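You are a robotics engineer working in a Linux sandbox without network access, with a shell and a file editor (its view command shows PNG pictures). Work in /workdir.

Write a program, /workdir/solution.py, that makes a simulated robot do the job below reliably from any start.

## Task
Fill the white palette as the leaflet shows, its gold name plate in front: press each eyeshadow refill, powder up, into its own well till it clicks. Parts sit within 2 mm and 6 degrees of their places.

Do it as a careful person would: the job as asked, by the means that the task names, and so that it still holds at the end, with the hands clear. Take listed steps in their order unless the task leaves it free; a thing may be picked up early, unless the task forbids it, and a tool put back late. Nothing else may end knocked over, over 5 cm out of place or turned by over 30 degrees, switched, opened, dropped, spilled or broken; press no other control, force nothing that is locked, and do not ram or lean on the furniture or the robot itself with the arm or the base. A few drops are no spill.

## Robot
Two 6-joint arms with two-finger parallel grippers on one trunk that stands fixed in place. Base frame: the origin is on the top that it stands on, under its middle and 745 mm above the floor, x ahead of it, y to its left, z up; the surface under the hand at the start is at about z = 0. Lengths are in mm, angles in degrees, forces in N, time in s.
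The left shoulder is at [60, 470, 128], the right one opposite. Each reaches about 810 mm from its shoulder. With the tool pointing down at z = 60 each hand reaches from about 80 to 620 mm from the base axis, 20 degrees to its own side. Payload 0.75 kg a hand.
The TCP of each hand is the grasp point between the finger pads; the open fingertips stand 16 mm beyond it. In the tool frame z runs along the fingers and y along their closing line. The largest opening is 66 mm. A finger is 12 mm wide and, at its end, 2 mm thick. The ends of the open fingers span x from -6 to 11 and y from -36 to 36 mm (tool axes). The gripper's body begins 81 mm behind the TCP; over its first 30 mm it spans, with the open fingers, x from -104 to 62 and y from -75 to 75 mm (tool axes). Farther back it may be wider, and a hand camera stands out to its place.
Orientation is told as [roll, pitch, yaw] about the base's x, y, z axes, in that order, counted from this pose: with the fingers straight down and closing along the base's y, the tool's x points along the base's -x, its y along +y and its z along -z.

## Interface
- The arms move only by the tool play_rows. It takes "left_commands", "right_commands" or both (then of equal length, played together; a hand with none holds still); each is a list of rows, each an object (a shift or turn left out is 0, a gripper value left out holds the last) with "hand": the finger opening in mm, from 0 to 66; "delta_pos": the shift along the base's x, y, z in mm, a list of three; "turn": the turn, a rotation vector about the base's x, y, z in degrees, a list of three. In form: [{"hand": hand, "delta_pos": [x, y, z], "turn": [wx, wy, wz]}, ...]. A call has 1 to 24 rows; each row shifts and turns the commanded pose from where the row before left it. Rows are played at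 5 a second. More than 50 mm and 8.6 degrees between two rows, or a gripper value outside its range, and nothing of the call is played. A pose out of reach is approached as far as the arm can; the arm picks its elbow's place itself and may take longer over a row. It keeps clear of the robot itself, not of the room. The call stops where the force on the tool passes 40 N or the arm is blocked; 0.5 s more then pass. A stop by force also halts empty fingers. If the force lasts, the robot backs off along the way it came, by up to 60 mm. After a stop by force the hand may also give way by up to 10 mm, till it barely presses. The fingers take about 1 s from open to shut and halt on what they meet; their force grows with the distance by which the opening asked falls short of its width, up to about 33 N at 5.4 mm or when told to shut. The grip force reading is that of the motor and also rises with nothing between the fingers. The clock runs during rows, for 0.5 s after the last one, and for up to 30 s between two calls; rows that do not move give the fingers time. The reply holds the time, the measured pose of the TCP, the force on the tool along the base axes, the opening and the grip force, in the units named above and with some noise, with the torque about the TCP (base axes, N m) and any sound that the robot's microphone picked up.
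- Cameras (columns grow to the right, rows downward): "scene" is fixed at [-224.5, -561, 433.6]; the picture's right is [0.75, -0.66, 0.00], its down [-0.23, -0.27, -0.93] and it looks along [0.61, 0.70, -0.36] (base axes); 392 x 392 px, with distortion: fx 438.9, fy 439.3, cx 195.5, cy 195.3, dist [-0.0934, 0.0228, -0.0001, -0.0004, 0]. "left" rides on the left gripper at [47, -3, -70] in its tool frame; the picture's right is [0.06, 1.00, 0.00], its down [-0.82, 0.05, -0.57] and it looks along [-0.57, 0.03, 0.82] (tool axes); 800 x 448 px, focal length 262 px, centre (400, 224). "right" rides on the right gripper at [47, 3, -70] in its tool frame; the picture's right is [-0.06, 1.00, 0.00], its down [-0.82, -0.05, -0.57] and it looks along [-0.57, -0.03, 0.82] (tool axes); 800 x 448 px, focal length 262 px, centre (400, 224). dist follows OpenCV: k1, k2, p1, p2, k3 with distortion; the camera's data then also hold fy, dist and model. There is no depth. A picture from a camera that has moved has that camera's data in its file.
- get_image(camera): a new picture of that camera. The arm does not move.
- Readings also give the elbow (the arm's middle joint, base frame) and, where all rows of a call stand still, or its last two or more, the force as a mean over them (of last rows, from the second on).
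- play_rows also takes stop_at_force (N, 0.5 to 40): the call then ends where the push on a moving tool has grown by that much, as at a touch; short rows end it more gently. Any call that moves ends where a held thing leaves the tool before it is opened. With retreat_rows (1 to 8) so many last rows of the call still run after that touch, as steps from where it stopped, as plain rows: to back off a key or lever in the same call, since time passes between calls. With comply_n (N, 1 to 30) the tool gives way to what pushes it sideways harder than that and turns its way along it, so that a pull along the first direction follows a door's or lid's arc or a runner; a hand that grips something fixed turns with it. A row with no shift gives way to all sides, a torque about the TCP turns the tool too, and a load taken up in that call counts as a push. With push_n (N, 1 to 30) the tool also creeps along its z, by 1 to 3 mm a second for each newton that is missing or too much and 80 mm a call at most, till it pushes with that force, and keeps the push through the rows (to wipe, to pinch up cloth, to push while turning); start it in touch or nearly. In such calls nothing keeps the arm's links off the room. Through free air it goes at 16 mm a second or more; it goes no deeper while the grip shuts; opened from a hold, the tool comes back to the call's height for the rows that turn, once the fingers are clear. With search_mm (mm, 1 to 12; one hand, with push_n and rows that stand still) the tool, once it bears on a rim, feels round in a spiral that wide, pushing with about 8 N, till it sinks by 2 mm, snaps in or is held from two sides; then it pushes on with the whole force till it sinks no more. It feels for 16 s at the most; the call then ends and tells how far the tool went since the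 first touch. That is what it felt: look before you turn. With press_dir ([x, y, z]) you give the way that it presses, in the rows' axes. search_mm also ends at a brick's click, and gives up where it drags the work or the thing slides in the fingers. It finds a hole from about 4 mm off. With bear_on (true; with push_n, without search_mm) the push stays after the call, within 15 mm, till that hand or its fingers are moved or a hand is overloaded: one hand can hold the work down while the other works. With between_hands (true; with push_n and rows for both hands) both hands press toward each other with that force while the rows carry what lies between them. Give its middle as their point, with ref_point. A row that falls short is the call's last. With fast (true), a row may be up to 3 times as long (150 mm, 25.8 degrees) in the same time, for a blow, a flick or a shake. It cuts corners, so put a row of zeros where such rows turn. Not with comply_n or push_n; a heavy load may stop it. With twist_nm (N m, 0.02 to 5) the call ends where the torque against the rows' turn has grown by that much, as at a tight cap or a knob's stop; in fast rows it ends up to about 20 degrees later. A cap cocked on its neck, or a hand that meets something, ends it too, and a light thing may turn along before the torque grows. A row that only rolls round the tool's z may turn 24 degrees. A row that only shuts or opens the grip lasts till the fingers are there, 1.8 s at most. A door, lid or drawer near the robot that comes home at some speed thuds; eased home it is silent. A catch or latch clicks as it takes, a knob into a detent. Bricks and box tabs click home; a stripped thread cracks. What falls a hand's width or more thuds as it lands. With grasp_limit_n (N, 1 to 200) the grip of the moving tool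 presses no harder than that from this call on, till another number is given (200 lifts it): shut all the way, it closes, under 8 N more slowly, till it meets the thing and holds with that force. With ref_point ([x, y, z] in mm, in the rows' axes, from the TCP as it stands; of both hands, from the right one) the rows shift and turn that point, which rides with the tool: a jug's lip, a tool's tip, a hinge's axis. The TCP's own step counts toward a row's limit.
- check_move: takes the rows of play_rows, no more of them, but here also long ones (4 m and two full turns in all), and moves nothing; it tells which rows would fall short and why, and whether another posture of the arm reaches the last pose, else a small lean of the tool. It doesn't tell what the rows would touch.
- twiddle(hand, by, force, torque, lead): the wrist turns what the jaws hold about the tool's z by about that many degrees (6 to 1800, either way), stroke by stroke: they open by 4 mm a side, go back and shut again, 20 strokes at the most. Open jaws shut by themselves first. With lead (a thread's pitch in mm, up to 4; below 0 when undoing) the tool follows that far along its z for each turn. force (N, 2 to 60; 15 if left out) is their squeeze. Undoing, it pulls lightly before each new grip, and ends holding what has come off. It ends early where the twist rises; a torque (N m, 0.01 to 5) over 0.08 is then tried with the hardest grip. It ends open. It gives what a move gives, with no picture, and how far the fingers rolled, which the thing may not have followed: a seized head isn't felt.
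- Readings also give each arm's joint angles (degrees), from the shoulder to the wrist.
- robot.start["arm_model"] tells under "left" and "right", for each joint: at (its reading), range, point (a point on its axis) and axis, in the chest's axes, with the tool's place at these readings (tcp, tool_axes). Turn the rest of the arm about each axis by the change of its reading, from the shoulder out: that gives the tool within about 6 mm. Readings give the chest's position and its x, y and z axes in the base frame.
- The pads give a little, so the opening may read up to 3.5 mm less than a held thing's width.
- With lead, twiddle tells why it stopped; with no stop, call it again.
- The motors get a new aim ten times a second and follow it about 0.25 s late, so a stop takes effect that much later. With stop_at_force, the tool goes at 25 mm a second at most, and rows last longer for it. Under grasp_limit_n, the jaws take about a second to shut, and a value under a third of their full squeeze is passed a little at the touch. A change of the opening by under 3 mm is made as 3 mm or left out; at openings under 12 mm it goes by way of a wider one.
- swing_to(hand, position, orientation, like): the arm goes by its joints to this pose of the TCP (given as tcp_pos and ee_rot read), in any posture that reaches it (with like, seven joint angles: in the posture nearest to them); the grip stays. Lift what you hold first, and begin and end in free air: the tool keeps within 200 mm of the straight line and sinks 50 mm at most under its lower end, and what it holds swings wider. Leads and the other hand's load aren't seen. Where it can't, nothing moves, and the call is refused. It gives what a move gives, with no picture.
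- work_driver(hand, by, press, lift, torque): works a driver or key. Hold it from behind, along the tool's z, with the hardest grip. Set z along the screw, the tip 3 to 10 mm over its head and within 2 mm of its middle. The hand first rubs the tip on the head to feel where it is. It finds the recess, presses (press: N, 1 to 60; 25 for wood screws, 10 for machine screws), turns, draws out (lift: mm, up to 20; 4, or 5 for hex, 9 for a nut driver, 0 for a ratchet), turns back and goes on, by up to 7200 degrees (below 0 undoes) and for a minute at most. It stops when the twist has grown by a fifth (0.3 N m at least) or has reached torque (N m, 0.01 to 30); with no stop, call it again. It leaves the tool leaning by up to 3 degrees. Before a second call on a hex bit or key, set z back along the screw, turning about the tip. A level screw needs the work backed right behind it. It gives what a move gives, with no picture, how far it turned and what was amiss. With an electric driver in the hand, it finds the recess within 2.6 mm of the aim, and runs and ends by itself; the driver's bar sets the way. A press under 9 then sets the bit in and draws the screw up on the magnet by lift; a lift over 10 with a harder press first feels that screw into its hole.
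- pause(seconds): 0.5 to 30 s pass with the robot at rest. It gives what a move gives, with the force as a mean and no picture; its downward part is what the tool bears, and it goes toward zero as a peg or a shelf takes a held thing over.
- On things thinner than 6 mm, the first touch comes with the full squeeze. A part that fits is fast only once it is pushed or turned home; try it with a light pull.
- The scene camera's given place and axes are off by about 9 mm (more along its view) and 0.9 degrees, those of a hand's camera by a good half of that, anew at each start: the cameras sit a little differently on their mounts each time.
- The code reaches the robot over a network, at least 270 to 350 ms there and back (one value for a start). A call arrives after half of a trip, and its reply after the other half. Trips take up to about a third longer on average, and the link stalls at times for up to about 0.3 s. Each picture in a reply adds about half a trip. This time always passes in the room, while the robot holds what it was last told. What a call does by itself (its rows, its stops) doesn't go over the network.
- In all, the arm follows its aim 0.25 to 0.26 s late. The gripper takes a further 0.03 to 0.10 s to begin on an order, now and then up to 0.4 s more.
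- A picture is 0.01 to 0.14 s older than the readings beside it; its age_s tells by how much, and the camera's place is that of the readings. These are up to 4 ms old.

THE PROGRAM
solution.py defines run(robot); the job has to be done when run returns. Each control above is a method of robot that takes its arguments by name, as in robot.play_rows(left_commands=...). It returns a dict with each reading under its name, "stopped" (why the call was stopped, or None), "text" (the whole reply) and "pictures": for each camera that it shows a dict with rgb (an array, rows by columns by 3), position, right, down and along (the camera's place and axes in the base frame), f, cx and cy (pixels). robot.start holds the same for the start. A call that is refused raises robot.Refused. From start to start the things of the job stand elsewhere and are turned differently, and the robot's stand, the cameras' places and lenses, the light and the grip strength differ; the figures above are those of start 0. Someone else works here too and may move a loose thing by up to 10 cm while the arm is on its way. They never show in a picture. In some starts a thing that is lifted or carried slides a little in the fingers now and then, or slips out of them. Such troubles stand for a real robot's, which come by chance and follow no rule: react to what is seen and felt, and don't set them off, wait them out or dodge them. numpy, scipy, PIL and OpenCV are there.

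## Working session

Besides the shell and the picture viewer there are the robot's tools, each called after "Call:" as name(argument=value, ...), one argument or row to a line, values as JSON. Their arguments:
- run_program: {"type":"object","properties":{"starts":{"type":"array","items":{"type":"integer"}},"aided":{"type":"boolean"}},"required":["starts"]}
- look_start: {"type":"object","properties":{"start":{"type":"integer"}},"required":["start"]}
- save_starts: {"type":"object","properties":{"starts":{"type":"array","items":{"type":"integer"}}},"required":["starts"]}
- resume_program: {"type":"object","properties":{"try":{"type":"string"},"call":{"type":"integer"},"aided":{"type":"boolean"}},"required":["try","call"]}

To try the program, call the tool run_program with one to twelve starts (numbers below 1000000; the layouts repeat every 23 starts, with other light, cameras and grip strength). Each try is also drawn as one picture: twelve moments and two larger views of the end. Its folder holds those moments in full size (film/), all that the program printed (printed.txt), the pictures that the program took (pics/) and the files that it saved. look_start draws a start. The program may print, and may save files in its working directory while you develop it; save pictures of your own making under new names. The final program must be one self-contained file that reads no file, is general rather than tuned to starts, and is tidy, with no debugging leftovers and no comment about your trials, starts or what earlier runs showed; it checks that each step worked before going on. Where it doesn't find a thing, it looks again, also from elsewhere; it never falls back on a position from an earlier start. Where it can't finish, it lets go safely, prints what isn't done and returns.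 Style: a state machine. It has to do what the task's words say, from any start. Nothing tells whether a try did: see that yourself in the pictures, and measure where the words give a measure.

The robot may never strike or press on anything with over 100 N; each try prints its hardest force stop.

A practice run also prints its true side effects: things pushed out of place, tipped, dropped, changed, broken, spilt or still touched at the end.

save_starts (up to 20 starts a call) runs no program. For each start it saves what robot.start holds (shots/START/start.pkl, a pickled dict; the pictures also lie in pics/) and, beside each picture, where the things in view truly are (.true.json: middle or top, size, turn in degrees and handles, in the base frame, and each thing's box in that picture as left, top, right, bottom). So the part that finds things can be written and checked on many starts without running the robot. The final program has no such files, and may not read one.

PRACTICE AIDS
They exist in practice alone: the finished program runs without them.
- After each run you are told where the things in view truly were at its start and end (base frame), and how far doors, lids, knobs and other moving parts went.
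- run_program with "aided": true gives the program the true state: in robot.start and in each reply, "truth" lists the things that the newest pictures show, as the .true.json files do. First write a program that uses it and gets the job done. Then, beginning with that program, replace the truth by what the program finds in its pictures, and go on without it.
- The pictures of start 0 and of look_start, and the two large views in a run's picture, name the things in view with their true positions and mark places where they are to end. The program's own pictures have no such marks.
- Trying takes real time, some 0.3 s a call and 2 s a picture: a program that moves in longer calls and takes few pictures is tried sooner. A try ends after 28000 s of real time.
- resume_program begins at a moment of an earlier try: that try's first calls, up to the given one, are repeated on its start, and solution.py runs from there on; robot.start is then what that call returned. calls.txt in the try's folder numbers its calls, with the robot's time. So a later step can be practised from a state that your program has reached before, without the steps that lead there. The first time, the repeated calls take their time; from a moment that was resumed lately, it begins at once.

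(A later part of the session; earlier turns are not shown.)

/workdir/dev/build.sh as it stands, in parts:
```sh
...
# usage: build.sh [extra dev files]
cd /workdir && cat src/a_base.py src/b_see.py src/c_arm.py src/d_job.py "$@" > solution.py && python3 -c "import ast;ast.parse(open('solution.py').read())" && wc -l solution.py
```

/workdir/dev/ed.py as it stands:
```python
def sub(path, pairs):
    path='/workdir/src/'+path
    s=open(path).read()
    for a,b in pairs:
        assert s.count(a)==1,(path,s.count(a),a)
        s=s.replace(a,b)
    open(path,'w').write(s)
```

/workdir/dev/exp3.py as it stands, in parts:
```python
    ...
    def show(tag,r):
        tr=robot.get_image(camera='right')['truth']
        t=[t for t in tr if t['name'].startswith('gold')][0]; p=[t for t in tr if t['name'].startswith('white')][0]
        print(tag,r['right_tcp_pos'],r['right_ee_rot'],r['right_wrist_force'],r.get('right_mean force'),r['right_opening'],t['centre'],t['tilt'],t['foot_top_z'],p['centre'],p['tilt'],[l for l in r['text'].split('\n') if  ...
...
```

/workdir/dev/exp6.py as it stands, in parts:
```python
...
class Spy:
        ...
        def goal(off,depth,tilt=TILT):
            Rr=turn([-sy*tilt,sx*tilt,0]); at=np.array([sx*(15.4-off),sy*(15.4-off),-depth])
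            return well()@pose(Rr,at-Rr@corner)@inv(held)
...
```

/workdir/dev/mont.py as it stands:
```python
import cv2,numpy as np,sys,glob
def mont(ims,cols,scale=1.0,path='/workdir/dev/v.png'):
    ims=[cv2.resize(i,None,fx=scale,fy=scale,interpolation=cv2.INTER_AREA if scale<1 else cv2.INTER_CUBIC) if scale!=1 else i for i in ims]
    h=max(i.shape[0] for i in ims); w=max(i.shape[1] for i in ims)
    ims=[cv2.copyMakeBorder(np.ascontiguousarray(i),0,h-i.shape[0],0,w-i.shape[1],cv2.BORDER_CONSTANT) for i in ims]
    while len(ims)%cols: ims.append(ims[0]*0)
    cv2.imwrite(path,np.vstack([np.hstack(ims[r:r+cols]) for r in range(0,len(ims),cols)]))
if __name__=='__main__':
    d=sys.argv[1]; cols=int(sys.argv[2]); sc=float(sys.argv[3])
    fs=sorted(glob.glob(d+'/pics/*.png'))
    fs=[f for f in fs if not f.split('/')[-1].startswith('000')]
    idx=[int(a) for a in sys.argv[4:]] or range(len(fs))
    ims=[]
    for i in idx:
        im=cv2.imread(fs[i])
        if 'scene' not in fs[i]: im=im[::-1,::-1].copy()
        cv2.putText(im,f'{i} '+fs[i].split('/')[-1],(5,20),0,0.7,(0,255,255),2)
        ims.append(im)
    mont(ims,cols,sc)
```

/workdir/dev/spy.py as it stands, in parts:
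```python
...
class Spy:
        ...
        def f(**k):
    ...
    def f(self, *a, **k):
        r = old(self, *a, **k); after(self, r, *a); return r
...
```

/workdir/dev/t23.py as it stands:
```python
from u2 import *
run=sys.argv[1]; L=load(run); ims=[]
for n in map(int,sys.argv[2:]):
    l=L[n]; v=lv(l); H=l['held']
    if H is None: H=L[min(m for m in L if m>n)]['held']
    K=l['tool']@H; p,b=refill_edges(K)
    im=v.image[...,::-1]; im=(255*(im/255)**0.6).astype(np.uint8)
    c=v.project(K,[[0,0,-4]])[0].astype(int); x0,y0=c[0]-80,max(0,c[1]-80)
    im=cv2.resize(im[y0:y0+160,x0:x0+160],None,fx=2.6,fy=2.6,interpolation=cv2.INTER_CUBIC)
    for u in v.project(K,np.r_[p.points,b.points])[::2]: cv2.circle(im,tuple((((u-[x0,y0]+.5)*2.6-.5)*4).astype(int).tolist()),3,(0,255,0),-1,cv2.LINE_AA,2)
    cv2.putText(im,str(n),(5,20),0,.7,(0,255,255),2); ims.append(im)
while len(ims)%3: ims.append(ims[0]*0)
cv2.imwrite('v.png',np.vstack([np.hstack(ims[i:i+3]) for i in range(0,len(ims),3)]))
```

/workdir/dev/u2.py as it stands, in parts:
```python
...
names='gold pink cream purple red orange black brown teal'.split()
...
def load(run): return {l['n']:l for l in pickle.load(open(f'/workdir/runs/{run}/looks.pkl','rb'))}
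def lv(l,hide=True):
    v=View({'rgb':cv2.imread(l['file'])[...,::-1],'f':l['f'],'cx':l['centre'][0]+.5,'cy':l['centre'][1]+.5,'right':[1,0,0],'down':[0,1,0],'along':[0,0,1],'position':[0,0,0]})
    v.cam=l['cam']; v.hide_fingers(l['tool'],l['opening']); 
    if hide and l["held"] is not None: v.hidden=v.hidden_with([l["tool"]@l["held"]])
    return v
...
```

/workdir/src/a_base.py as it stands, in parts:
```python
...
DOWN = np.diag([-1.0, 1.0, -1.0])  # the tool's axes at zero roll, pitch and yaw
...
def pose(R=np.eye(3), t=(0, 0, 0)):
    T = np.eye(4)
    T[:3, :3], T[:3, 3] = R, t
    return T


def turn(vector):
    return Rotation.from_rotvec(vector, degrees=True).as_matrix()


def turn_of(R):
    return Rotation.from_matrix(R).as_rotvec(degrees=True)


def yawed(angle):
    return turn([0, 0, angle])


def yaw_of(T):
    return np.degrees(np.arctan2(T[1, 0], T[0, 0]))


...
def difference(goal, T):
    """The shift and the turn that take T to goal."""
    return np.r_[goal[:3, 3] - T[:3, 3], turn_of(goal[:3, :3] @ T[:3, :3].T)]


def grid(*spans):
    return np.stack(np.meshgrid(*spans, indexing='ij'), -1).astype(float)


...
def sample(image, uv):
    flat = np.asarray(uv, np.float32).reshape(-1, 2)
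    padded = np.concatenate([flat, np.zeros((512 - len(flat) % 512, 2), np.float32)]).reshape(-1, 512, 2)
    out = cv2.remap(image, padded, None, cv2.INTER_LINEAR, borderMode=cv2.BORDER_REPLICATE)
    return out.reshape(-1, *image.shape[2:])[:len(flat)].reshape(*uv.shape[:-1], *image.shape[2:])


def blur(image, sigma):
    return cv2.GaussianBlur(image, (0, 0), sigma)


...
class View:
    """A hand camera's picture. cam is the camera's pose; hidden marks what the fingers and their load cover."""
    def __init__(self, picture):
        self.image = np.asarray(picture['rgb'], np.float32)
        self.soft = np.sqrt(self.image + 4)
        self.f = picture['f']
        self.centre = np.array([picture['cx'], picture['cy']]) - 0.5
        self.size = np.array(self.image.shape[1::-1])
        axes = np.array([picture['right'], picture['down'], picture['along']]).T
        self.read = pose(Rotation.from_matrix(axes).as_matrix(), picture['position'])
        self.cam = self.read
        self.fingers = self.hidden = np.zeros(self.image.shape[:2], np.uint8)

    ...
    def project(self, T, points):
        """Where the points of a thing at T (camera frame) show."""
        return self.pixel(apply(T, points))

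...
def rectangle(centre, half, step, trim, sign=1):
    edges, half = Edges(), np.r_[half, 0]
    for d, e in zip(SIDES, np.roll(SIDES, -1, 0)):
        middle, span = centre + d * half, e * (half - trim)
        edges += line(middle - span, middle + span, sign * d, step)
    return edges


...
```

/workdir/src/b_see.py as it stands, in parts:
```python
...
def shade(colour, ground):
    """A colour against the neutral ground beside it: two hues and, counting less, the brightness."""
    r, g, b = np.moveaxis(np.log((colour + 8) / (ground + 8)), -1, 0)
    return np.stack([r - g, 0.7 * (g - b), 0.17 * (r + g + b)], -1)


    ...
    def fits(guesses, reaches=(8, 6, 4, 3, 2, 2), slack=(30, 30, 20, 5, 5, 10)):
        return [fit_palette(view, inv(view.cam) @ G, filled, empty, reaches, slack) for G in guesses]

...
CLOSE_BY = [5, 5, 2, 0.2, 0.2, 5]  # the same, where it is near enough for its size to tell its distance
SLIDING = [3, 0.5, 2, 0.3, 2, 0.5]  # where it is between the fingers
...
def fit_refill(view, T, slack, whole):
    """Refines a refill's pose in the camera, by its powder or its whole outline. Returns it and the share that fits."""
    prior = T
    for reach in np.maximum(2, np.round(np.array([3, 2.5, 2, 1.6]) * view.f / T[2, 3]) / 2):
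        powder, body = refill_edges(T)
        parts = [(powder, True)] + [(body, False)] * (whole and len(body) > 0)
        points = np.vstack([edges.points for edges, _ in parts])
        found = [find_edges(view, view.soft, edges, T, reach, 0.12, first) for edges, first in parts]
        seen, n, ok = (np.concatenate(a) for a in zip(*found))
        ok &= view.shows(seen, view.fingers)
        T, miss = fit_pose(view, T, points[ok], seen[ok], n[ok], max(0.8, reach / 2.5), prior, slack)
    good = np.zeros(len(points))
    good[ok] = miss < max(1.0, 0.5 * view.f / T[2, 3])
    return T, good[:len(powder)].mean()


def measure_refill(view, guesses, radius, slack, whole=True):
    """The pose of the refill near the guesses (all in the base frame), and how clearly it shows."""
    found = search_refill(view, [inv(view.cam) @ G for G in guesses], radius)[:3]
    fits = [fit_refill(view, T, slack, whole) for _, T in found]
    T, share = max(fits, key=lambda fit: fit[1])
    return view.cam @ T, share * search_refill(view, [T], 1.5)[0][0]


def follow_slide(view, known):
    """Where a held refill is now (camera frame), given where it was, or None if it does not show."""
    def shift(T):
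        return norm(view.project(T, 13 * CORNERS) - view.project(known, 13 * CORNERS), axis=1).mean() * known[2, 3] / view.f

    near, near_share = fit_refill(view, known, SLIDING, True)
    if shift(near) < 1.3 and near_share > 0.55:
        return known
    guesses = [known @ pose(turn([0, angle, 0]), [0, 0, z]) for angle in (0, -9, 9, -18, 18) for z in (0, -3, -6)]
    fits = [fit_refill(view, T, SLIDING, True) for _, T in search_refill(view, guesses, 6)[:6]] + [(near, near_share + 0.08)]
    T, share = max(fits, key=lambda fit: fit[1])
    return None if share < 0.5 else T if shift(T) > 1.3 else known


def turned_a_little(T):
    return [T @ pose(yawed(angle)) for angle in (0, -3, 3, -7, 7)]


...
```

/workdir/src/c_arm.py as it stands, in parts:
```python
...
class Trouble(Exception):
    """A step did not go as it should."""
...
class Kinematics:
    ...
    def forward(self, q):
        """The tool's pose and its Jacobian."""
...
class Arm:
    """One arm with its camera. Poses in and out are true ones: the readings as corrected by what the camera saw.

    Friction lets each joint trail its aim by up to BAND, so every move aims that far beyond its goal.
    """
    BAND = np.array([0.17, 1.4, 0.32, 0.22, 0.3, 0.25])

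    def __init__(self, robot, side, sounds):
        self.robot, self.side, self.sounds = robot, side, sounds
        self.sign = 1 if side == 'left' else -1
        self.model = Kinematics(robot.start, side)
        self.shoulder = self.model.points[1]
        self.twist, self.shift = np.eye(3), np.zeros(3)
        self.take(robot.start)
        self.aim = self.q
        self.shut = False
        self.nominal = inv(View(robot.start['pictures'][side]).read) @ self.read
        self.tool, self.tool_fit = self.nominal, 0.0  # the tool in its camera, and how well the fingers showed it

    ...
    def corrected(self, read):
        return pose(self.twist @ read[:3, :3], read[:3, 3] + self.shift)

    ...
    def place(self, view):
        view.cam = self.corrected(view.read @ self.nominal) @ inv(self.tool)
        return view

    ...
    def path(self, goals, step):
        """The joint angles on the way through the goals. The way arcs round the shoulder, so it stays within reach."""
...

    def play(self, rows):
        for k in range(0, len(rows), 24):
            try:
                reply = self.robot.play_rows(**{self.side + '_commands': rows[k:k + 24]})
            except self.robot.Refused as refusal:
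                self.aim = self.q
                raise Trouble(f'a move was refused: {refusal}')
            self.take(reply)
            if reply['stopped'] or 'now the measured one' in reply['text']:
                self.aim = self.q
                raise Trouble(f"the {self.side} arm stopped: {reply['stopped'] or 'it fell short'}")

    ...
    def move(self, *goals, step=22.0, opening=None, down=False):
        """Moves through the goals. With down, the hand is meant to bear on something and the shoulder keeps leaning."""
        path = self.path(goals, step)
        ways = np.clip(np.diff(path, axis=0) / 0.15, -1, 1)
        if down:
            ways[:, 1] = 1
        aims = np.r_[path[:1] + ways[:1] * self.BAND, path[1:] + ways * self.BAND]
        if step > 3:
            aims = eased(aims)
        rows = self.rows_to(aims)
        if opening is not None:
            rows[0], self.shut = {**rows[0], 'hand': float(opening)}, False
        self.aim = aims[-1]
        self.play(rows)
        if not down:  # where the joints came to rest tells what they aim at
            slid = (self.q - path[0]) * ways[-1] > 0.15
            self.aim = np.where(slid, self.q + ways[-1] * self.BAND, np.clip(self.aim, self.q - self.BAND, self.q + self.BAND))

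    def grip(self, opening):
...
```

View /workdir/dev/v.png

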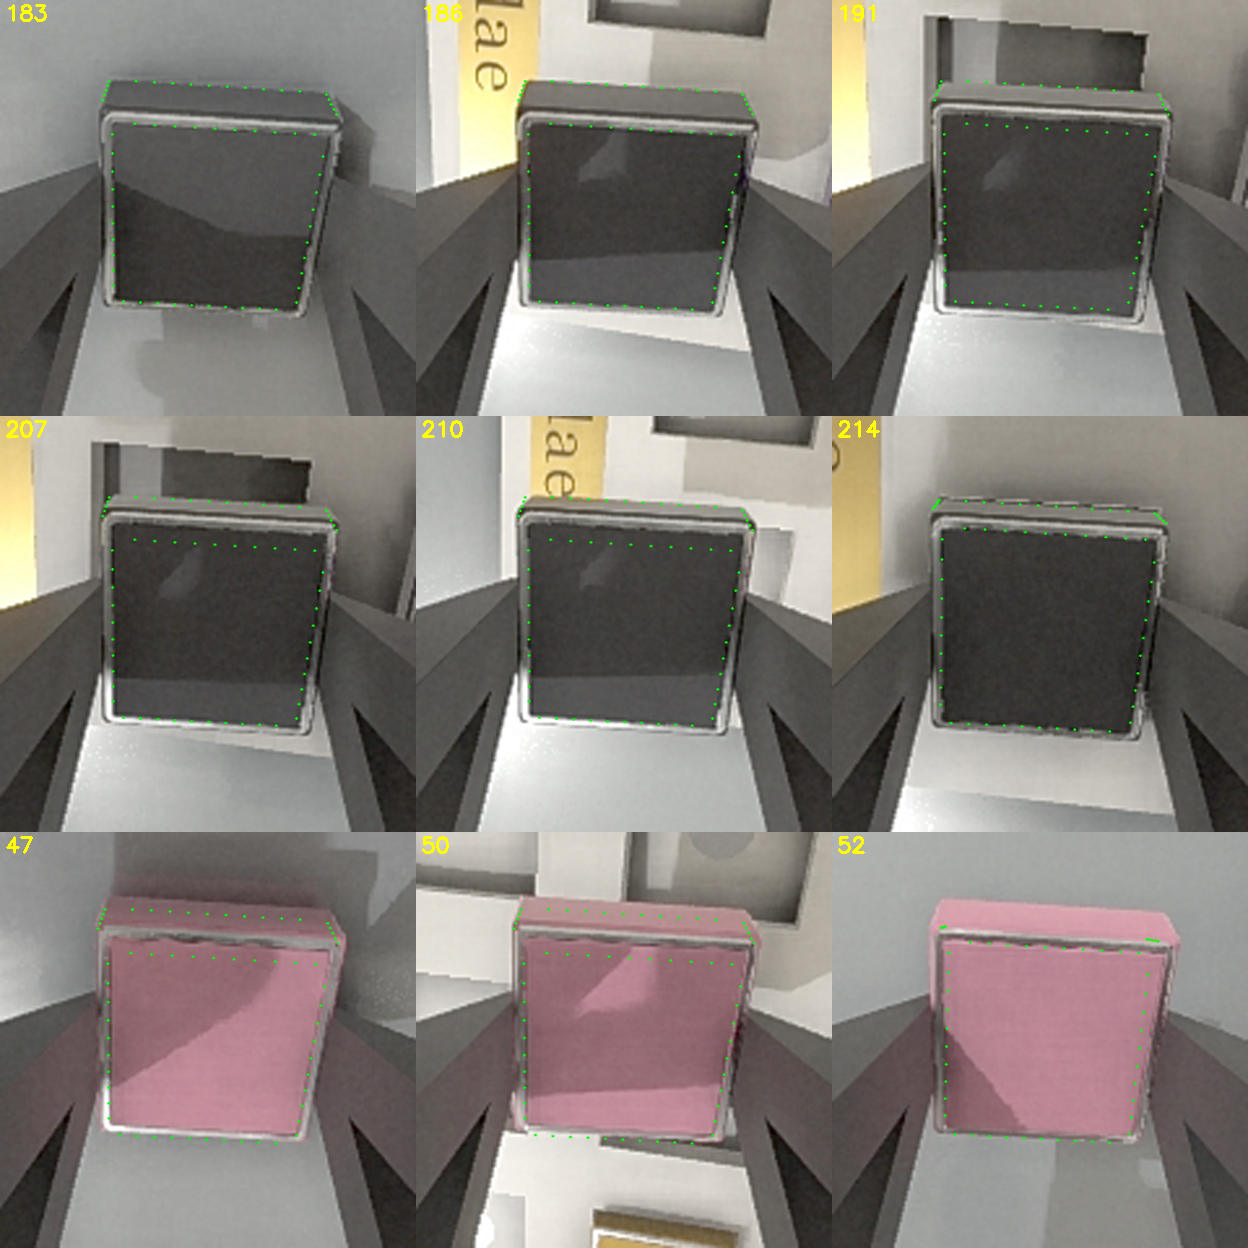

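```bash
cd /workdir/dev; python3 - <<'EOF'
from ed import sub
sub('b_see.py',[
('''    """Refines a refill's pose in the camera, by its powder or its whole outline. Returns it and the share that fits."""
''','''    """Refines a refill's pose in the camera, by its powder or its whole outline.

    Returns it and the share of the powder's outline that fits, in which the worst side counts by half.
    """
'''),
('''    return T, good[:len(powder)].mean()
''','''    sides = good[:len(powder)].reshape(4, -1).mean(1)
    return T, (sides.mean() + sides.min()) / 2
'''),
('''guesses], radius)[:3]
''','''guesses], radius)[:max(3, len(guesses) // 3)][:6]
'''),
('''near_share > 0.55:''','''near_share > 0.7:'''),
('''for z in (0, -3, -6)]''','''for z in (3, 0, -3, -6)]'''),
('''share < 0.5 else''','''share < 0.4 else'''),
('''    return [T @ pose(yawed(angle)) for angle in (0, -3, 3, -7, 7)]''','''    return [T @ pose(yawed(angle), [0, 0, z]) for angle in (0, -3, 3, -7, 7) for z in (0, -3, 3)]'''),
])
EOF
cat > t24.py <<'EOF'
from u2 import *
exec(open('/workdir/src/c_arm.py').read())
def between(T):
    p=np.degrees(np.arctan2(-T[0,2],-T[2,2])); return pose(turn([0,p,0])@DOWN,T[:3,3]*[1,0,1])
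E=[];S=[]
for run in sys.argv[1:]:
    L=load(run); ns=sorted(L)
    for i,n in enumerate(ns):
        l=L[n]
        if l['state']=='measure' and L[ns[i-1]]['state']=='measure' and i+1<len(ns) and L[ns[i+1]]['held'] is not None:
            nx=L[ns[i+1]]; h0=nx['held']; v=lv(l); lean=l['lean']
            vh=lv(L[ns[i-1]]); R0=l['now']@h0; G=pose(yawed(yaw_of(R0)),[*R0[:2,3],22])
            Rh,c0=measure_refill(vh,turned_a_little(G),10,CLOSE_BY)
            Ra,ca=measure_refill(v,turned_a_little(Rh),7,CLOSE_BY); h=between(inv(l['now'])@Ra)
            s=f"{run[-7:]} {n} {names[l['k']][:4]} {lean} c {c0:.2f} {ca:.2f} z {Rh[2,3]:.1f} {Ra[2,3]:.1f} dold {(inv(h0)@h)[[0,2],3].round(1)}"
            for m in ns[i+1:]:
                if L[m]['held'] is None: break
                vv=lv(L[m],False); K=L[m]['tool']@h; T=follow_slide(vv,K); S.append(fit_refill(vv,K,SLIDING,True)[1])
                if T is None: s+=f' [{m} none]'
                elif T is not K:
                    h2=between(inv(L[m]['tool'])@T); X=inv(h)@h2; s+=f" [{m} {L[m]['state'][:3]} {X[0,3]:.1f} {X[2,3]:.1f} {turn_of(X[:3,:3])[1]:.0f}]"; h=h2
                else: s+=' .'
            print(s)
print(np.percentile(S,[2,5,10,25,50]))
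EOF
time python3 t24.py 020_start2 020_start8 021_start10 021_start19 021_start8
```

```text
_start2 17 gold 0 c 0.51 0.51 z 21.6 21.9 dold [-0.  0.] . . .
_start2 39 pink 12 c 0.75 0.29 z 23.4 24.1 dold [-0.  0.] . . [46 ins -4.1 -1.8 -21]
_start2 61 crea 0 c 0.73 0.50 z 19.8 20.8 dold [ 0. -0.] . . .
_start2 84 purp 0 c 0.67 0.25 z 21.1 21.4 dold [ 0.1 -0.1] . . . . . . . . .
_start2 121 red 24 c 0.37 0.33 z 25.3 24.8 dold [-0. -0.] . . .
_start2 145 oran 12 c 0.63 0.58 z 18.0 18.9 dold [ 0. -0.] [148 car 0.8 -3.1 0] . .
_start2 175 blac 24 c 0.67 0.45 z 25.2 26.0 dold [-0.  0.] [178 car 0.1 -2.9 -1] . .
_start2 197 brow 0 c 0.82 0.68 z 20.6 20.9 dold [ 0. -0.] . . .
_start2 220 teal 12 c 1.35 0.73 z 20.0 20.0 dold [ 0. -0.] . . . . . .
_start8 18 gold 12 c 0.82 0.56 z 20.3 19.8 dold [ 0. -0.] . . [26 ins 3.2 -1.0 -17]
_start8 42 pink 0 c 0.86 0.79 z 27.0 21.6 dold [-0.  0.] . . .
_start8 61 pink 0 c 0.90 0.43 z 24.6 19.1 dold [ 0.1 -0.1] . [66 car -5.1 -2.8 15] .
_start8 95 crea 24 c 0.80 0.39 z 17.7 18.5 dold [ 4.3 -2.9] . . .
_start8 118 purp 12 c 0.64 0.57 z 20.2 20.7 dold [-0.   0.1] [121 car 0.0 -2.2 -4] . .
_start8 141 red 0 c 0.66 0.44 z 20.9 19.6 dold [ 0.  -0.1] . . .
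_start8 163 oran 0 c 0.63 0.55 z 20.7 20.6 dold [-0. -0.] . . .
_start8 200 blac 0 c 1.22 0.80 z 20.7 19.8 dold [ 0. -0.] . . .
_start8 238 brow 12 c 0.50 0.70 z 22.3 24.0 dold [-0.  0.] . . .
start10 25 gold 0 c 1.06 0.79 z 20.9 20.8 dold [ 0. -0.] [28 car -1.4 0.0 0] . .
start10 47 pink 0 c 1.12 0.71 z 21.6 22.4 dold [-0.  0.] [50 car -2.1 1.5 -1] .
start10 64 pink 0 c 1.21 0.55 z 19.7 20.6 dold [ 0. -0.] . [69 car -2.7 1.5 -6] .
start10 87 crea 24 c 0.45 0.44 z 22.0 17.6 dold [-0.  0.] . . . . . .
start10 117 purp 24 c 1.08 0.57 z 17.8 17.9 dold [ 0. -0.] . . .
start10 139 red 0 c 0.71 0.74 z 21.9 20.4 dold [ 0.1 -0.1] . . .
start10 161 oran 0 c 0.86 0.81 z 21.8 21.8 dold [ 0. -0.] . . .
start10 183 blac 0 c 1.38 1.23 z 22.8 21.2 dold [ 0. -0.] . . . . . [199 ins -0.9 -1.4 -16] . . . . . .
start10 229 brow 12 c 1.47 0.80 z 20.7 20.5 dold [ 0. -0.] . . .
start10 252 teal 0 c 0.84 0.82 z 21.1 21.5 dold [ 0. -0.] . . .
start19 20 gold 0 c 0.96 0.82 z 21.0 21.2 dold [-0.  0.] . . . . . . . . . . . . .
start19 68 gold 0 c 1.26 1.35 z 21.2 21.0 dold [ 0. -0.] . . .
start19 95 pink 0 c 0.76 0.89 z 21.5 21.7 dold [-0.  0.] . . .
start19 119 crea 12 c 1.35 0.70 z 22.3 21.8 dold [ 0.1 -0.1] . . .
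start19 143 purp 24 c 1.34 0.62 z 20.9 21.1 dold [-0.  0.] . . .
start19 165 red 0 c 0.72 1.22 z 20.6 20.6 dold [0. 0.] . . .
start19 187 oran 0 c 1.04 0.97 z 20.9 20.4 dold [ 0. -0.] . . .
start19 209 blac 0 c 1.60 1.08 z 22.9 22.2 dold [ 0. -0.] . . .
start19 232 brow 12 c 1.65 0.88 z 21.9 21.4 dold [-0.  0.] . . .
start19 254 teal 0 c 0.94 0.93 z 20.3 21.0 dold [ 0.  -0.1] . . .
_start8 22 gold 24 c 0.70 0.55 z 22.9 22.3 dold [-0.1  0. ] . . .
_start8 46 pink 0 c 1.00 0.65 z 26.8 21.4 dold [-0. -0.] . [51 car -4.3 -4.8 15] . . . [62 ins 4.7 3.5 -17]
_start8 78 crea 0 c 1.18 0.58 z 20.4 21.5 dold [ 0. -0.] .
_start8 94 crea 12 c 0.99 0.55 z 25.0 20.2 dold [ 0.1 -0.1] . . .
_start8 117 purp 12 c 0.52 0.58 z 21.8 20.4 dold [-0.1 -0. ] . . .
_start8 141 red 0 c 0.75 0.37 z 20.3 19.0 dold [ 0.1 -0.2] . . .
_start8 163 oran 0 c 0.63 0.62 z 20.5 20.1 dold [-0. -0.] . . .
_start8 188 blac 0 c 1.22 0.85 z 21.1 19.4 dold [ 0.1 -0.1] . . .
_start8 211 brow 24 c 0.81 0.64 z 21.8 20.6 dold [ 0.2 -0.1] . . .
_start8 237 teal 0 c 0.57 0.39 z 23.2 22.7 dold [ 0.  -0.1] . . . . .
[0.42 0.46 0.48 0.6  0.64]
real	0m51.725s
user	0m50.076s
sys	0m0.549s
```

```bash
cd /workdir/dev; cat > t25.py <<'EOF'
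from u2 import *
exec(open('/workdir/src/c_arm.py').read())
for run in sys.argv[1:]:
    L=load(run); d=[(n,l['state'],difference(l['cam']@l['tool'],l['now'])) for n,l in L.items()]
    print(run,np.percentile([norm(x[2][:3]) for x in d],[50,75,90,100]),[(n,s[:4],x[:3].round(1).tolist()) for n,s,x in d if norm(x[:3])>1.5][:8])
R=pickle.load(open('../runs/021_start10/replies.pkl','rb'))
for i in (44,45,46,47): print(R[i][0],{k:v for k,v in R[i][2].items() if k.startswith('left') and k[5:8] in('tcp','ee_','ope')},R[i][2].get('t'),list(R[i][1].values())[0][:1])
EOF
python3 t25.py 021_start10 021_start19 021_start8
```

```text
021_start10 [1.51 1.76 1.94 2.32] [(17, 'turn', [0.7, -1.8, 0.2]), (19, 'loca', [0.6, -1.7, -0.1]), (25, 'meas', [0.6, -1.5, 0.0]), (28, 'carr', [0.4, -1.4, -0.1]), (30, 'carr', [0.9, -1.7, -0.0]), (32, 'inse', [0.4, -1.8, -0.3]), (36, 'pres', [0.3, -1.5, 0.5]), (43, 'meas', [0.3, -1.5, -0.2])]
021_start19 [0.51 0.95 1.15 2.03] [(61, 'loca', [-1.6, -0.8, 1.0]), (227, 'meas', [-1.5, -0.1, 0.2])]
021_start8 [0.82 1.46 1.64 2.02] [(42, 'meas', [0.8, 1.4, -0.3]), (49, 'carr', [1.5, 0.8, 0.2]), (57, 'carr', [1.2, 1.0, 0.0]), (59, 'carr', [1.3, 0.9, -0.0]), (62, 'inse', [1.1, 1.0, 0.1]), (90, 'meas', [1.2, 1.4, -0.9]), (94, 'meas', [1.2, 1.0, -0.1]), (97, 'carr', [1.3, 1.0, -0.2])]
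play_rows {'left_tcp_pos': [247.9, 265.6, 32.0], 'left_ee_rot': [-2.0, 1.6, -86.1], 'left_opening': 44.0} 95.1 [{'delta_pos': [-0.10791076435850755, -0.1075246739704312, 0.003717817897381792], 'turn': [-0.1022243472507498, 0.1138154343103726, 0.7275982127413059]}]
play_rows {'left_tcp_pos': [247.5, 265.8, 31.3], 'left_ee_rot': [-2.1, 1.7, -85.8], 'left_opening': 29.0} 96.7 [{'hand': 0.0}]
get_image {} None l
play_rows {'left_tcp_pos': [247.1, 265.1, 79.4], 'left_ee_rot': [-1.8, 1.2, -85.8], 'left_opening': 29.0} 99.7 [{'delta_pos': [4.847104771239174, -4.549202743671742, 15.38107283650504], 'turn': [-2.0346135252609363, -1.7786582072116541, 0.3384220644464895]}]
```

```bash
cd /workdir/dev; cat > t26.py <<'EOF'
from u2 import *
def rd(rep,side): return pose(Rotation.from_euler('xyz',rep[side+'_ee_rot'],degrees=True).as_matrix()@DOWN,rep[side+'_tcp_pos'])
def cm(p): return pose(Rotation.from_matrix(np.array([p['right'],p['down'],p['along']]).T).as_matrix(),p['position'])
for run in sys.argv[1:]:
    S=pickle.load(open(f'../runs/{run}/start.pkl','rb')); R=pickle.load(open(f'../runs/{run}/replies.pkl','rb')); last=S
    N={s:inv(cm(S['pictures'][s]))@rd(S,s) for s in ('left','right')}; out=[]
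    for i,(n,k,rep) in enumerate(R):
        if n=='play_rows': last=rep; continue
        s=k['camera']; X=inv(cm(rep['pictures'][s])@N[s])@rd(last,s); r=rd(last,s)
        out.append([i+1,s=='left',*X[:3,3],*turn_of(X[:3,:3]),*(r[:3,3]-(cm(rep['pictures'][s])@N[s])[:3,3]),*r[:3,3],last[s+'_ee_rot'][2]])
    print(np.array(out)[:22].round(1)); print({k:v for k,v in rep['pictures'].items()} or {k:v for k,v in R[46][2].items() if k!='truth'})
EOF
python3 t26.py 021_start10
```

```text
[[  3.    0.   -0.2   0.3   0.1   0.   -0.    0.    0.2   0.3  -0.1 232.9 -41.8 188.3   0. ]
 [  6.    1.   -0.8  -1.   -0.    0.1   0.1   0.1   1.1   0.6  -0.  309.4 134.8 110.4  75.8]
 [  8.    1.   -0.6  -1.3  -0.    0.1   0.1  -0.    1.4   0.4   0.  313.4 129.6  68.4  78.7]
 [ 17.    1.    1.8  -0.7   0.3  -0.    0.1   0.   -0.7   1.8  -0.2 281.5 125.6 129.8 -89.6]
 [ 19.    1.    1.7  -0.6  -0.   -0.    0.   -0.   -0.6   1.7   0.1 243.5 -38.4  96.5 -89.7]
 [ 21.    1.    1.4  -0.4  -0.    0.    0.1   0.   -0.5   1.3   0.1 252.2 -40.6  59.1 -87.1]
 [ 25.    1.    1.5  -0.5   0.1  -0.    0.1   0.   -0.6   1.5  -0.  251.6 -40.5  29.9 -87.3]
 [ 28.    1.    1.4  -0.4   0.2   0.    0.1   0.1  -0.4   1.4   0.1 340.   89.9  92.5 -90.9]
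 [ 30.    1.    1.6  -0.8   0.6   0.    0.2  -0.   -0.9   1.7   0.  341.7  81.2  57.4 -91.7]
 [ 32.    1.    1.8  -0.4   0.2   0.    0.1   0.   -0.4   1.8   0.3 354.   68.1  45.3 -91.5]
 [ 36.    1.    1.5  -0.3   0.5   0.1   0.3   0.   -0.3   1.5  -0.5 352.1  69.3  70.  -90.3]
 [ 41.    1.    1.3  -0.4  -0.1  -0.    0.1   0.1  -0.4   1.3   0.1 249.7 260.1 119.9 -87.1]
 [ 43.    1.    1.5  -0.2  -0.1   0.    0.    0.   -0.3   1.5   0.2 244.3 267.6  53.3 -85.6]
 [ 47.    1.    1.5  -0.4   0.1   0.    0.    0.1  -0.5   1.5  -0.1 247.5 265.8  31.3 -85.8]
 [ 50.    1.    1.8  -0.3   0.4   0.    0.1  -0.   -0.3   1.8   0.1 349.4 133.7  74.  -91.2]
 [ 52.    1.    0.4   0.1  -0.   -0.    0.1   0.   -0.4   0.1   0.2 236.4  -2.9  77.7   0.7]
 [ 58.    1.    1.5  -0.5   0.1  -0.    0.1   0.   -0.5   1.5  -0.  223.1  -7.2 109.3 -91.4]
 [ 60.    1.    1.4  -0.4  -0.3   0.    0.    0.   -0.4   1.3   0.4 217.7  -1.2  57.4 -90.5]
 [ 64.    1.    1.4  -0.6   0.2   0.    0.1   0.1  -0.6   1.4  -0.2 218.8  -2.3  28.1 -90.5]
 [ 67.    1.    1.4  -0.6   0.1   0.    0.1   0.1  -0.6   1.4   0.3 339.  134.3  90.3 -91.6]
 [ 69.    1.    1.8  -1.    0.4  -0.    0.1   0.   -1.    1.8   0.1 347.7 125.2  55.5 -91.4]
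 [ 72.    1.    1.6  -0.6   0.2   0.    0.    0.   -0.6   1.6   0.3 359.5 111.   44.9 -91.4]]
{'stopped': None, 'text': 'taken', 'taken': '', 'pictures': {'left': {'position': array([243.5, 309.8, 102.2]), 'right': array([ 0.99,  0.13, -0.03]), 'down': array([ 0.13, -0.83,  0.55]), 'along': array([ 0.05, -0.55, -0.84]), 'f': 261.8, 'cx': 400.0, 'cy': 224.0, 'age_s': 0.032}}}
```

```bash
cd /workdir/dev; python3 - <<'EOF'
from ed import sub
sub('a_base.py',[
('''        self.read = pose(Rotation.from_matrix(axes).as_matrix(), picture['position'])
        self.cam = self.read
''','''        self.cam = pose(Rotation.from_matrix(axes).as_matrix(), picture['position'])
''')])
sub('c_arm.py',[
("inv(View(robot.start['pictures'][side]).read)","inv(View(robot.start['pictures'][side]).cam)"),
("view.cam = self.corrected(view.read @ self.nominal) @ inv(self.tool)","view.cam = self.now @ inv(self.tool)"),
('''    Friction lets each joint trail its aim by up to BAND, so every move aims that far beyond its goal.
    """
    BAND = np.array([0.17, 1.4, 0.32, 0.22, 0.3, 0.25])
''','''    Friction lets each joint trail its aim, so every move aims that far beyond its goal.
    """
    FRICTION = np.array([0.18, 0.45, 0.4, 0.18, 0.29, 0.22])
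    LOAD_FRICTION, SAG = 0.00165, 0.0037  # of the shoulder, for each mm of reach
'''),
('''        self.aim = self.q
        self.shut = False''','''        self.aim = self.aim_for(self.q)
        self.shut = False'''),
('''    def play(self, rows):''','''    def aim_for(self, q, ways=0):
        """What the joints must aim at to be at q while each turns that way (from -1 to 1)."""
        load = np.eye(6)[1] * norm((self.model.forward(q)[0][:3, 3] - self.shoulder)[:2])
        return q + ways * (self.FRICTION + self.LOAD_FRICTION * load) - self.SAG * load

    def play(self, rows):'''),
('''                self.aim = self.q
                raise Trouble(f'a move''','''                self.aim = self.aim_for(self.q)
                raise Trouble(f'a move'''),
('''                self.aim = self.q
                raise Trouble(f"the''','''                self.aim = self.aim_for(self.q) - self.SAG_AT_STOP
                raise Trouble(f"the'''),
('''        aims = np.r_[path[:1] + ways[:1] * self.BAND, path[1:] + ways * self.BAND]
''','''        aims = np.array([self.aim_for(q, way) for q, way in zip(path, np.r_[ways[:1], ways])])
'''),
('''            self.aim = np.where(slid, self.q + ways[-1] * self.BAND, np.clip(self.aim, self.q - self.BAND, self.q + self.BAND))
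''','''            stuck = np.clip(self.aim, self.aim_for(self.q, -1), self.aim_for(self.q, 1))
            self.aim = np.where(slid, self.aim_for(self.q, ways[-1]), stuck)
'''),
])
sub('c_arm.py',[(" - self.SAG_AT_STOP","")])
EOF
sed -i 's/h=between(inv(l\[.now.\])@Ra)/h=between(inv(l["cam"]@l["tool"])@Ra)/' t24.py; python3 t24.py 020_start2 020_start8 021_start10 021_start19 021_start8 | grep "\[[0-9]* [a-z]"; python3 t23.py 020_start2 39 44 46; cp v.png v1.png; python3 t23.py 021_start8 46 49 51 54 59 62; python3 -c "
import cv2,numpy as np
cv2.imwrite('v.png',np.vstack([cv2.imread('v1.png'),cv2.imread('v.png')]))"
```

```text
_start2 39 pink 12 c 0.75 0.29 z 23.4 24.1 dold [-0.  -0.3] . . [46 ins -4.0 -1.5 -21]
_start2 84 purp 0 c 0.67 0.25 z 21.1 21.4 dold [ 0.1 -0.6] . . [91 ins -7.8 6.2 -21] . . [99 see 4.7 -8.0 16] . . .
_start2 175 blac 24 c 0.67 0.45 z 25.2 26.0 dold [ 0.1 -0.5] [178 car -0.1 -2.4 -1] . .
_start2 220 teal 12 c 1.35 0.73 z 20.0 20.0 dold [-0.1 -0.4] . . . . . [235 ins 2.5 -0.6 -18]
_start8 61 pink 0 c 0.90 0.43 z 24.6 19.1 dold [ 1.1 -0.2] . [66 car -6.0 -2.8 15] .
_start8 118 purp 12 c 0.64 0.57 z 20.2 20.7 dold [ 0.1 -0. ] [121 car -0.1 -2.1 -4] . .
start10 64 pink 0 c 1.21 0.55 z 19.7 20.6 dold [-1.4 -0.2] . . [72 ins -5.8 0.2 6]
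start10 183 blac 0 c 1.38 1.23 z 22.8 21.2 dold [-0. -0.] . . . . . [199 ins -1.9 1.0 -9] . . . . . .
_start8 46 pink 0 c 1.00 0.65 z 26.8 21.4 dold [1.1 0.3] . [51 car -5.5 -5.0 15] . . . [62 ins 4.8 3.5 -17]
_start8 163 oran 0 c 0.63 0.62 z 20.5 20.1 dold [0.1 0.3] . . [171 ins -0.4 -2.4 -3]
_start8 237 teal 0 c 0.57 0.39 z 23.2 22.7 dold [0.2 0.3] . . [244 car -0.7 -1.6 -4] . .
```

View /workdir/dev/v.png

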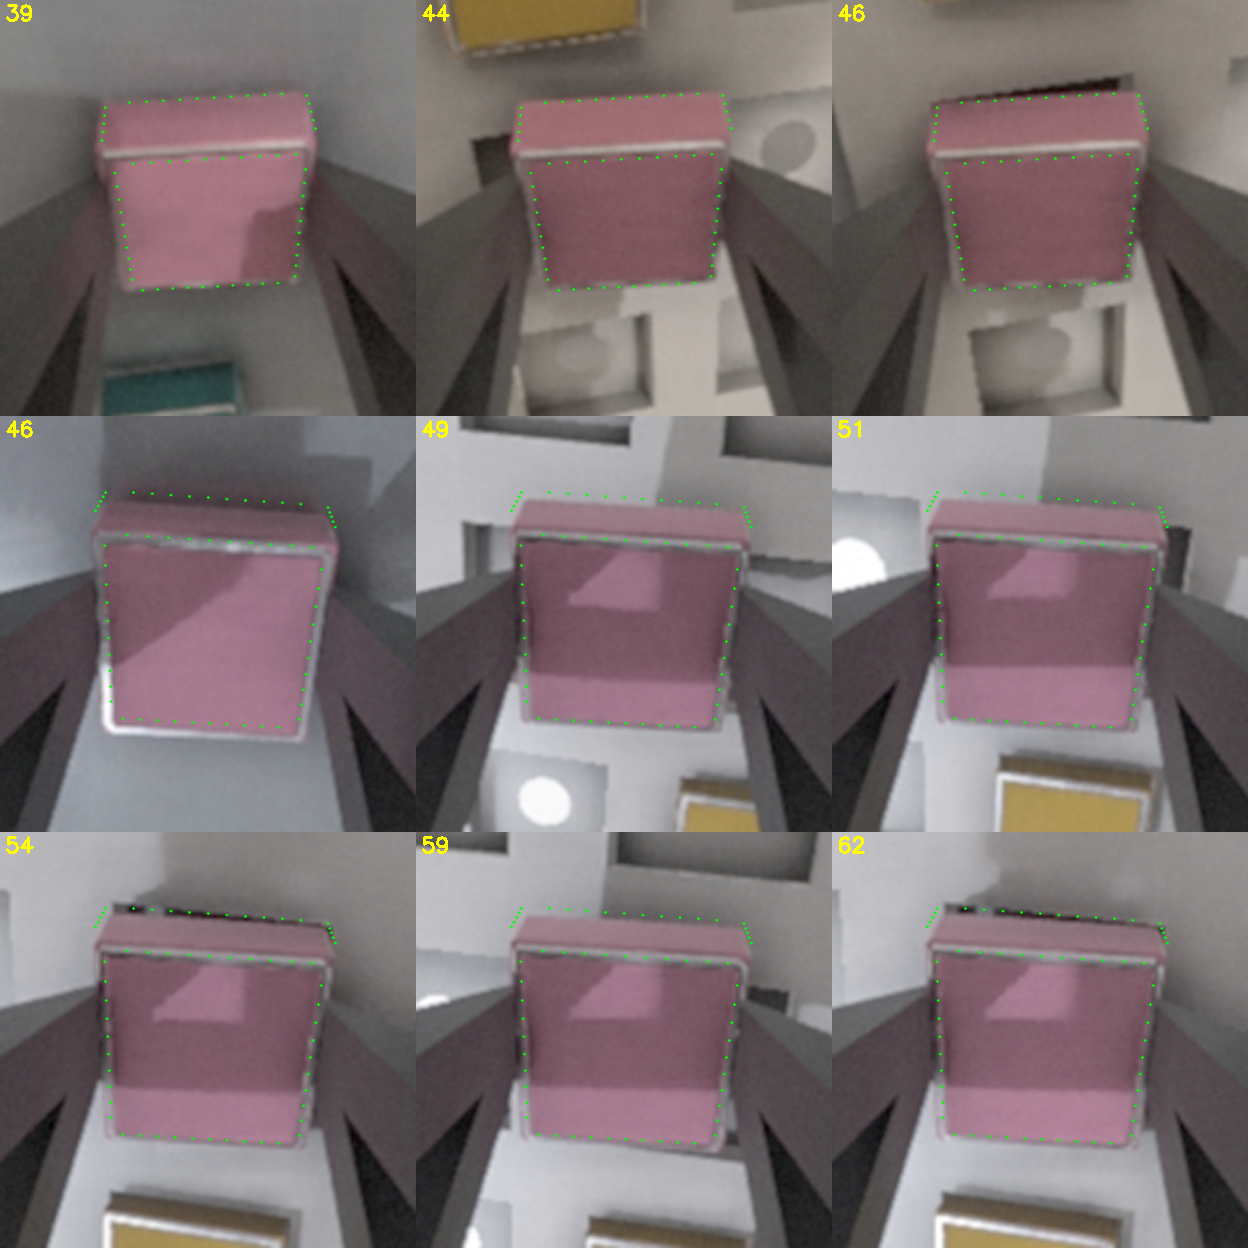

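```bash
cd /workdir/dev; python3 - <<'EOF'
s=open('../src/b_see.py').read()
i=s.index('def follow_slide'); j=s.index('def turned_a_little')
s=s[:i]+'''class Hold:
    """How a refill's rim looked when the fingers shut on it. Later pictures tell by that how it has slid."""
    RIM = rectangle(np.zeros(3), (13.7, 13.7), 2.5, 2)
    ACROSS = RIM.points[:, None] + RIM.out[:, None] * np.arange(-1.8, 1.9, 0.45)[:, None]
    SHIFTS = grid(np.arange(-7, 7.1, 0.5), [0], np.arange(-7.5, 3.1, 0.75)).reshape(-1, 3)

    def __init__(self, view, T):
        self.first = self.latest = T  # in the camera frame
        self.pattern = self.profiles(view, T, self.ACROSS)

    @staticmethod
    def profiles(view, T, points):
        change = np.diff(sample(blur(view.soft, 0.8), view.project(T, points)), axis=-2)
        return change / (norm(change, axis=(-2, -1), keepdims=True) + 0.3)

    def likeness(self, view, T, shifts):
        return (self.profiles(view, T, self.ACROSS + shifts[:, None, None]) * self.pattern).sum((2, 3)).mean(1)

    def follow(self, view):
        """The refill's pose in the camera now, or None if it does not show."""
        found = [(self.likeness(view, self.latest, np.zeros((1, 3)))[0] + 0.06, self.latest)]
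        for pitch in range(-21, 22, 3):
            T = self.first @ pose(turn([0, pitch, 0]))
            likeness = self.likeness(view, T, self.SHIFTS)
            found.append((likeness.max(), T @ pose(t=self.SHIFTS[likeness.argmax()])))
        self.likely, self.latest = max(found, key=lambda f: f[0])
        return self.latest if self.likely > 0.3 else None


'''+s[j:]
open('../src/b_see.py','w').write(s)
EOF
cat > t24.py <<'EOF'
from u2 import *
S=[]
for run in sys.argv[1:]:
    L=load(run); ns=sorted(L)
    for i,n in enumerate(ns):
        l=L[n]
        if l['state']=='measure' and L[ns[i-1]]['state']=='measure' and i+1<len(ns) and L[ns[i+1]]['held'] is not None:
            nx=L[ns[i+1]]; h0=nx['held']; v=lv(l); lean=l['lean']
            K=inv(l['cam'])@l['now']@h0; K=fit_refill(v,K,CLOSE_BY,True)[0]; H=Hold(v,K)
            s=f"{run[-7:]} {n} {names[l['k']][:4]} {lean}"
            for m in ns[i+1:]:
                if L[m]['held'] is None: break
                vv=lv(L[m],False); was=H.latest; t0=time.time(); T=H.follow(vv); dt=time.time()-t0; S.append(H.likely)
                if T is None: s+=f' [{m} none {H.likely:.2f}]'
                elif T is not was:
                    X=inv(K)@T; s+=f" [{m} {L[m]['state'][:3]} {X[0,3]:.1f} {X[2,3]:.1f} {turn_of(X[:3,:3])[1]:.0f} l{H.likely:.2f}/{H.likeness(vv,was,np.zeros((1,3)))[0]:.2f}]"
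                else: s+=f' {H.likely-.06:.2f}'
            print(s)
print(np.percentile(S,[2,5,10,25,50]),dt)
EOF
time python3 t24.py 020_start2 020_start8 021_start10 021_start19 021_start8
```

```text
_start2 17 gold 0 0.57 0.60 0.66
_start2 39 pink 12 [42 car -3.1 -1.4 18 l0.52/0.28] 0.38 0.39
_start2 61 crea 0 [64 car -0.1 -0.7 6 l0.47/0.34] 0.48 [69 ins 0.5 -0.8 -0 l0.54/0.47]
_start2 84 purp 0 0.55 0.55 0.58 0.52 0.59 0.57 0.52 0.56 0.57
_start2 121 red 24 0.76 0.77 0.77
_start2 145 oran 12 [148 car 0.5 -2.2 -0 l0.65/0.15] 0.53 0.68
_start2 175 blac 24 [178 car -0.5 -2.2 -0 l0.76/0.19] 0.77 0.77
_start2 197 brow 0 0.55 0.61 0.57
_start2 220 teal 12 0.65 0.57 [228 ins -0.0 0.0 -3 l0.73/0.65] 0.62 0.69 0.72
_start8 18 gold 12 0.56 0.61 0.68
_start8 42 pink 0 [45 car 0.6 -0.7 -6 l0.45/0.28] [47 set 1.9 -1.6 3 l0.33/0.25] [49 set 0.5 -1.5 -0 l0.55/0.33]
_start8 61 pink 0 0.34 [66 car -0.0 0.7 -3 l0.46/0.37] 0.47
_start8 95 crea 24 0.59 0.57 0.64
_start8 118 purp 12 [121 car 0.1 -2.2 -3 l0.62/0.01] 0.57 [125 ins -0.5 -2.3 0 l0.63/0.55]
_start8 141 red 0 0.59 0.64 0.67
_start8 163 oran 0 0.56 0.61 0.63
_start8 200 blac 0 0.70 0.72 0.76
_start8 238 brow 12 0.73 0.76 0.72
start10 25 gold 0 0.50 0.55 0.59
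start10 47 pink 0 0.38 [52 set -0.9 0.9 6 l0.40/0.22]
start10 64 pink 0 [67 car 1.2 -2.1 -6 l0.49/0.29] [69 car 1.4 -2.0 -12 l0.49/0.39] [72 ins 0.6 -0.7 -6 l0.53/0.44]
start10 87 crea 24 0.56 0.53 0.52 0.52 0.51 0.52
start10 117 purp 24 0.81 0.80 0.80
start10 139 red 0 0.62 0.65 0.70
start10 161 oran 0 0.50 0.56 0.57
start10 183 blac 0 0.65 0.70 [191 ins -0.6 0.7 -9 l0.70/0.15] [194 car -0.7 -1.7 -12 l0.60/0.14] 0.64 0.67 [202 car -0.8 -0.9 -12 l0.66/0.60] 0.67 0.68 0.65 0.62 [214 ins -1.6 0.5 -9 l0.69/0.62]
start10 229 brow 12 0.78 0.80 0.83
start10 252 teal 0 0.57 0.61 0.65
start19 20 gold 0 0.66 0.67 0.63 0.63 0.65 0.63 0.63 0.66 0.60 0.61 0.65 0.61 [55 set 0.0 0.0 3 l0.64/0.54]
start19 68 gold 0 [71 car -0.0 0.0 -3 l0.60/0.49] 0.66 0.65
start19 95 pink 0 0.56 0.65 0.67
start19 119 crea 12 0.44 0.50 0.60
start19 143 purp 24 0.80 0.64 0.80
start19 165 red 0 0.71 0.76 0.79
start19 187 oran 0 0.63 0.71 0.76
start19 209 blac 0 0.80 0.83 0.85
start19 232 brow 12 0.78 0.81 0.81
start19 254 teal 0 0.72 0.71 0.72
_start8 22 gold 24 0.71 0.72 0.75
_start8 46 pink 0 [49 car 1.4 -3.6 -6 l0.41/0.20] 0.42 0.47 0.33 0.36 0.46
_start8 78 crea 0 [81 set 0.5 -1.5 -0 l0.51/0.42]
_start8 94 crea 12 0.39 0.44 0.49
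_start8 117 purp 12 0.67 0.67 0.73
_start8 141 red 0 0.59 0.64 0.69
_start8 163 oran 0 0.56 [168 car 1.0 -3.7 -0 l0.62/0.34] [171 ins 0.0 -2.2 -0 l0.63/0.53]
_start8 188 blac 0 0.68 0.71 0.74
_start8 211 brow 24 0.79 0.82 0.80
_start8 237 teal 0 0.57 0.53 [244 car 0.1 -2.2 -3 l0.55/0.19] 0.57 0.58
[0.41 0.45 0.51 0.61 0.68] 0.32164883613586426
real	0m48.396s
user	0m48.895s
sys	0m2.447s
```

```bash
cd /workdir/dev; python3 - <<'EOF'
from ed import sub
sub('b_see.py',[
('''        change = np.diff(sample(blur(view.soft, 0.8), view.project(T, points)), axis=-2)
        return change / (norm(change, axis=(-2, -1), keepdims=True) + 0.3)
''','''        change = np.diff(sample(shade(blur(view.image, 0.8), 128) * np.float32([1, 1, WB]), view.project(T, points)), axis=-2)
        return change / (norm(change, axis=(-2, -1), keepdims=True) + EPS)
''')])
EOF
sed -i 's/^S=\[\]/import u2,os; u2.WB=float(os.environ["WB"]); u2.EPS=float(os.environ["EPS"]); S=[]/' t24.py
(WB=0.25 EPS=0.01 python3 t24.py 020_start2 020_start8 021_start10 021_start19 021_start8 > a.out &  WB=0.12 EPS=0.01 python3 t24.py 020_start2 020_start8 021_start10 021_start19 021_start8 > b.out; wait); grep "\[" a.out; echo; grep "\[" b.out
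```

```text
_start2 145 oran 12 [148 car 1.5 -3.7 -0 l0.89/0.28] 0.83 0.90
_start2 175 blac 24 [178 car -0.5 -2.2 -0 l0.61/0.16] 0.58 0.63
_start8 42 pink 0 0.84 0.77 [49 set 0.5 -1.5 -0 l0.86/0.79]
_start8 118 purp 12 [121 car 0.5 -3.0 0 l0.89/0.07] 0.88 0.89
start10 183 blac 0 0.54 0.57 [191 ins -0.6 0.7 -9 l0.58/0.11] [194 car -0.9 -0.9 -9 l0.51/0.15] 0.53 0.55 0.51 0.51 0.53 0.51 0.46 [214 ins -1.6 0.5 -9 l0.57/0.49]
_start8 46 pink 0 [49 car 0.5 -2.2 -0 l0.83/0.68] 0.82 0.82 0.81 0.81 0.80
_start8 163 oran 0 0.82 [168 car 1.0 -4.5 -0 l0.88/0.46] 0.84
_start8 237 teal 0 0.91 0.93 [244 car 0.5 -3.8 -0 l0.89/0.49] 0.87 0.89
[0.53 0.57 0.61 0.8  0.93] 0.3843541145324707

_start2 145 oran 12 [148 car 1.5 -3.7 -0 l0.90/0.28] 0.84 0.90
_start2 175 blac 24 [178 car -0.5 -2.2 -0 l0.43/0.11] 0.38 0.44
_start8 42 pink 0 0.86 0.79 [49 set 0.5 -1.5 -0 l0.87/0.80]
_start8 118 purp 12 [121 car 0.5 -3.0 0 l0.89/0.08] 0.89 0.89
start10 183 blac 0 0.36 0.38 [191 ins -0.6 0.6 -12 l0.41/0.08] [194 car -0.6 -1.7 -15 l0.34/0.11] 0.34 0.38 0.34 0.30 0.36 0.36 0.28 0.33
_start8 46 pink 0 [49 car 0.5 -2.2 -0 l0.85/0.70] 0.83 0.83 0.83 0.83 0.81
_start8 163 oran 0 [166 car 0.5 -1.5 -0 l0.88/0.82] [168 car 1.0 -4.5 -0 l0.89/0.60] 0.84
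_start8 237 teal 0 0.91 0.93 [244 car 0.5 -3.8 -0 l0.89/0.50] 0.88 0.89
[0.38 0.41 0.44 0.8  0.93] 0.301807165145874
```

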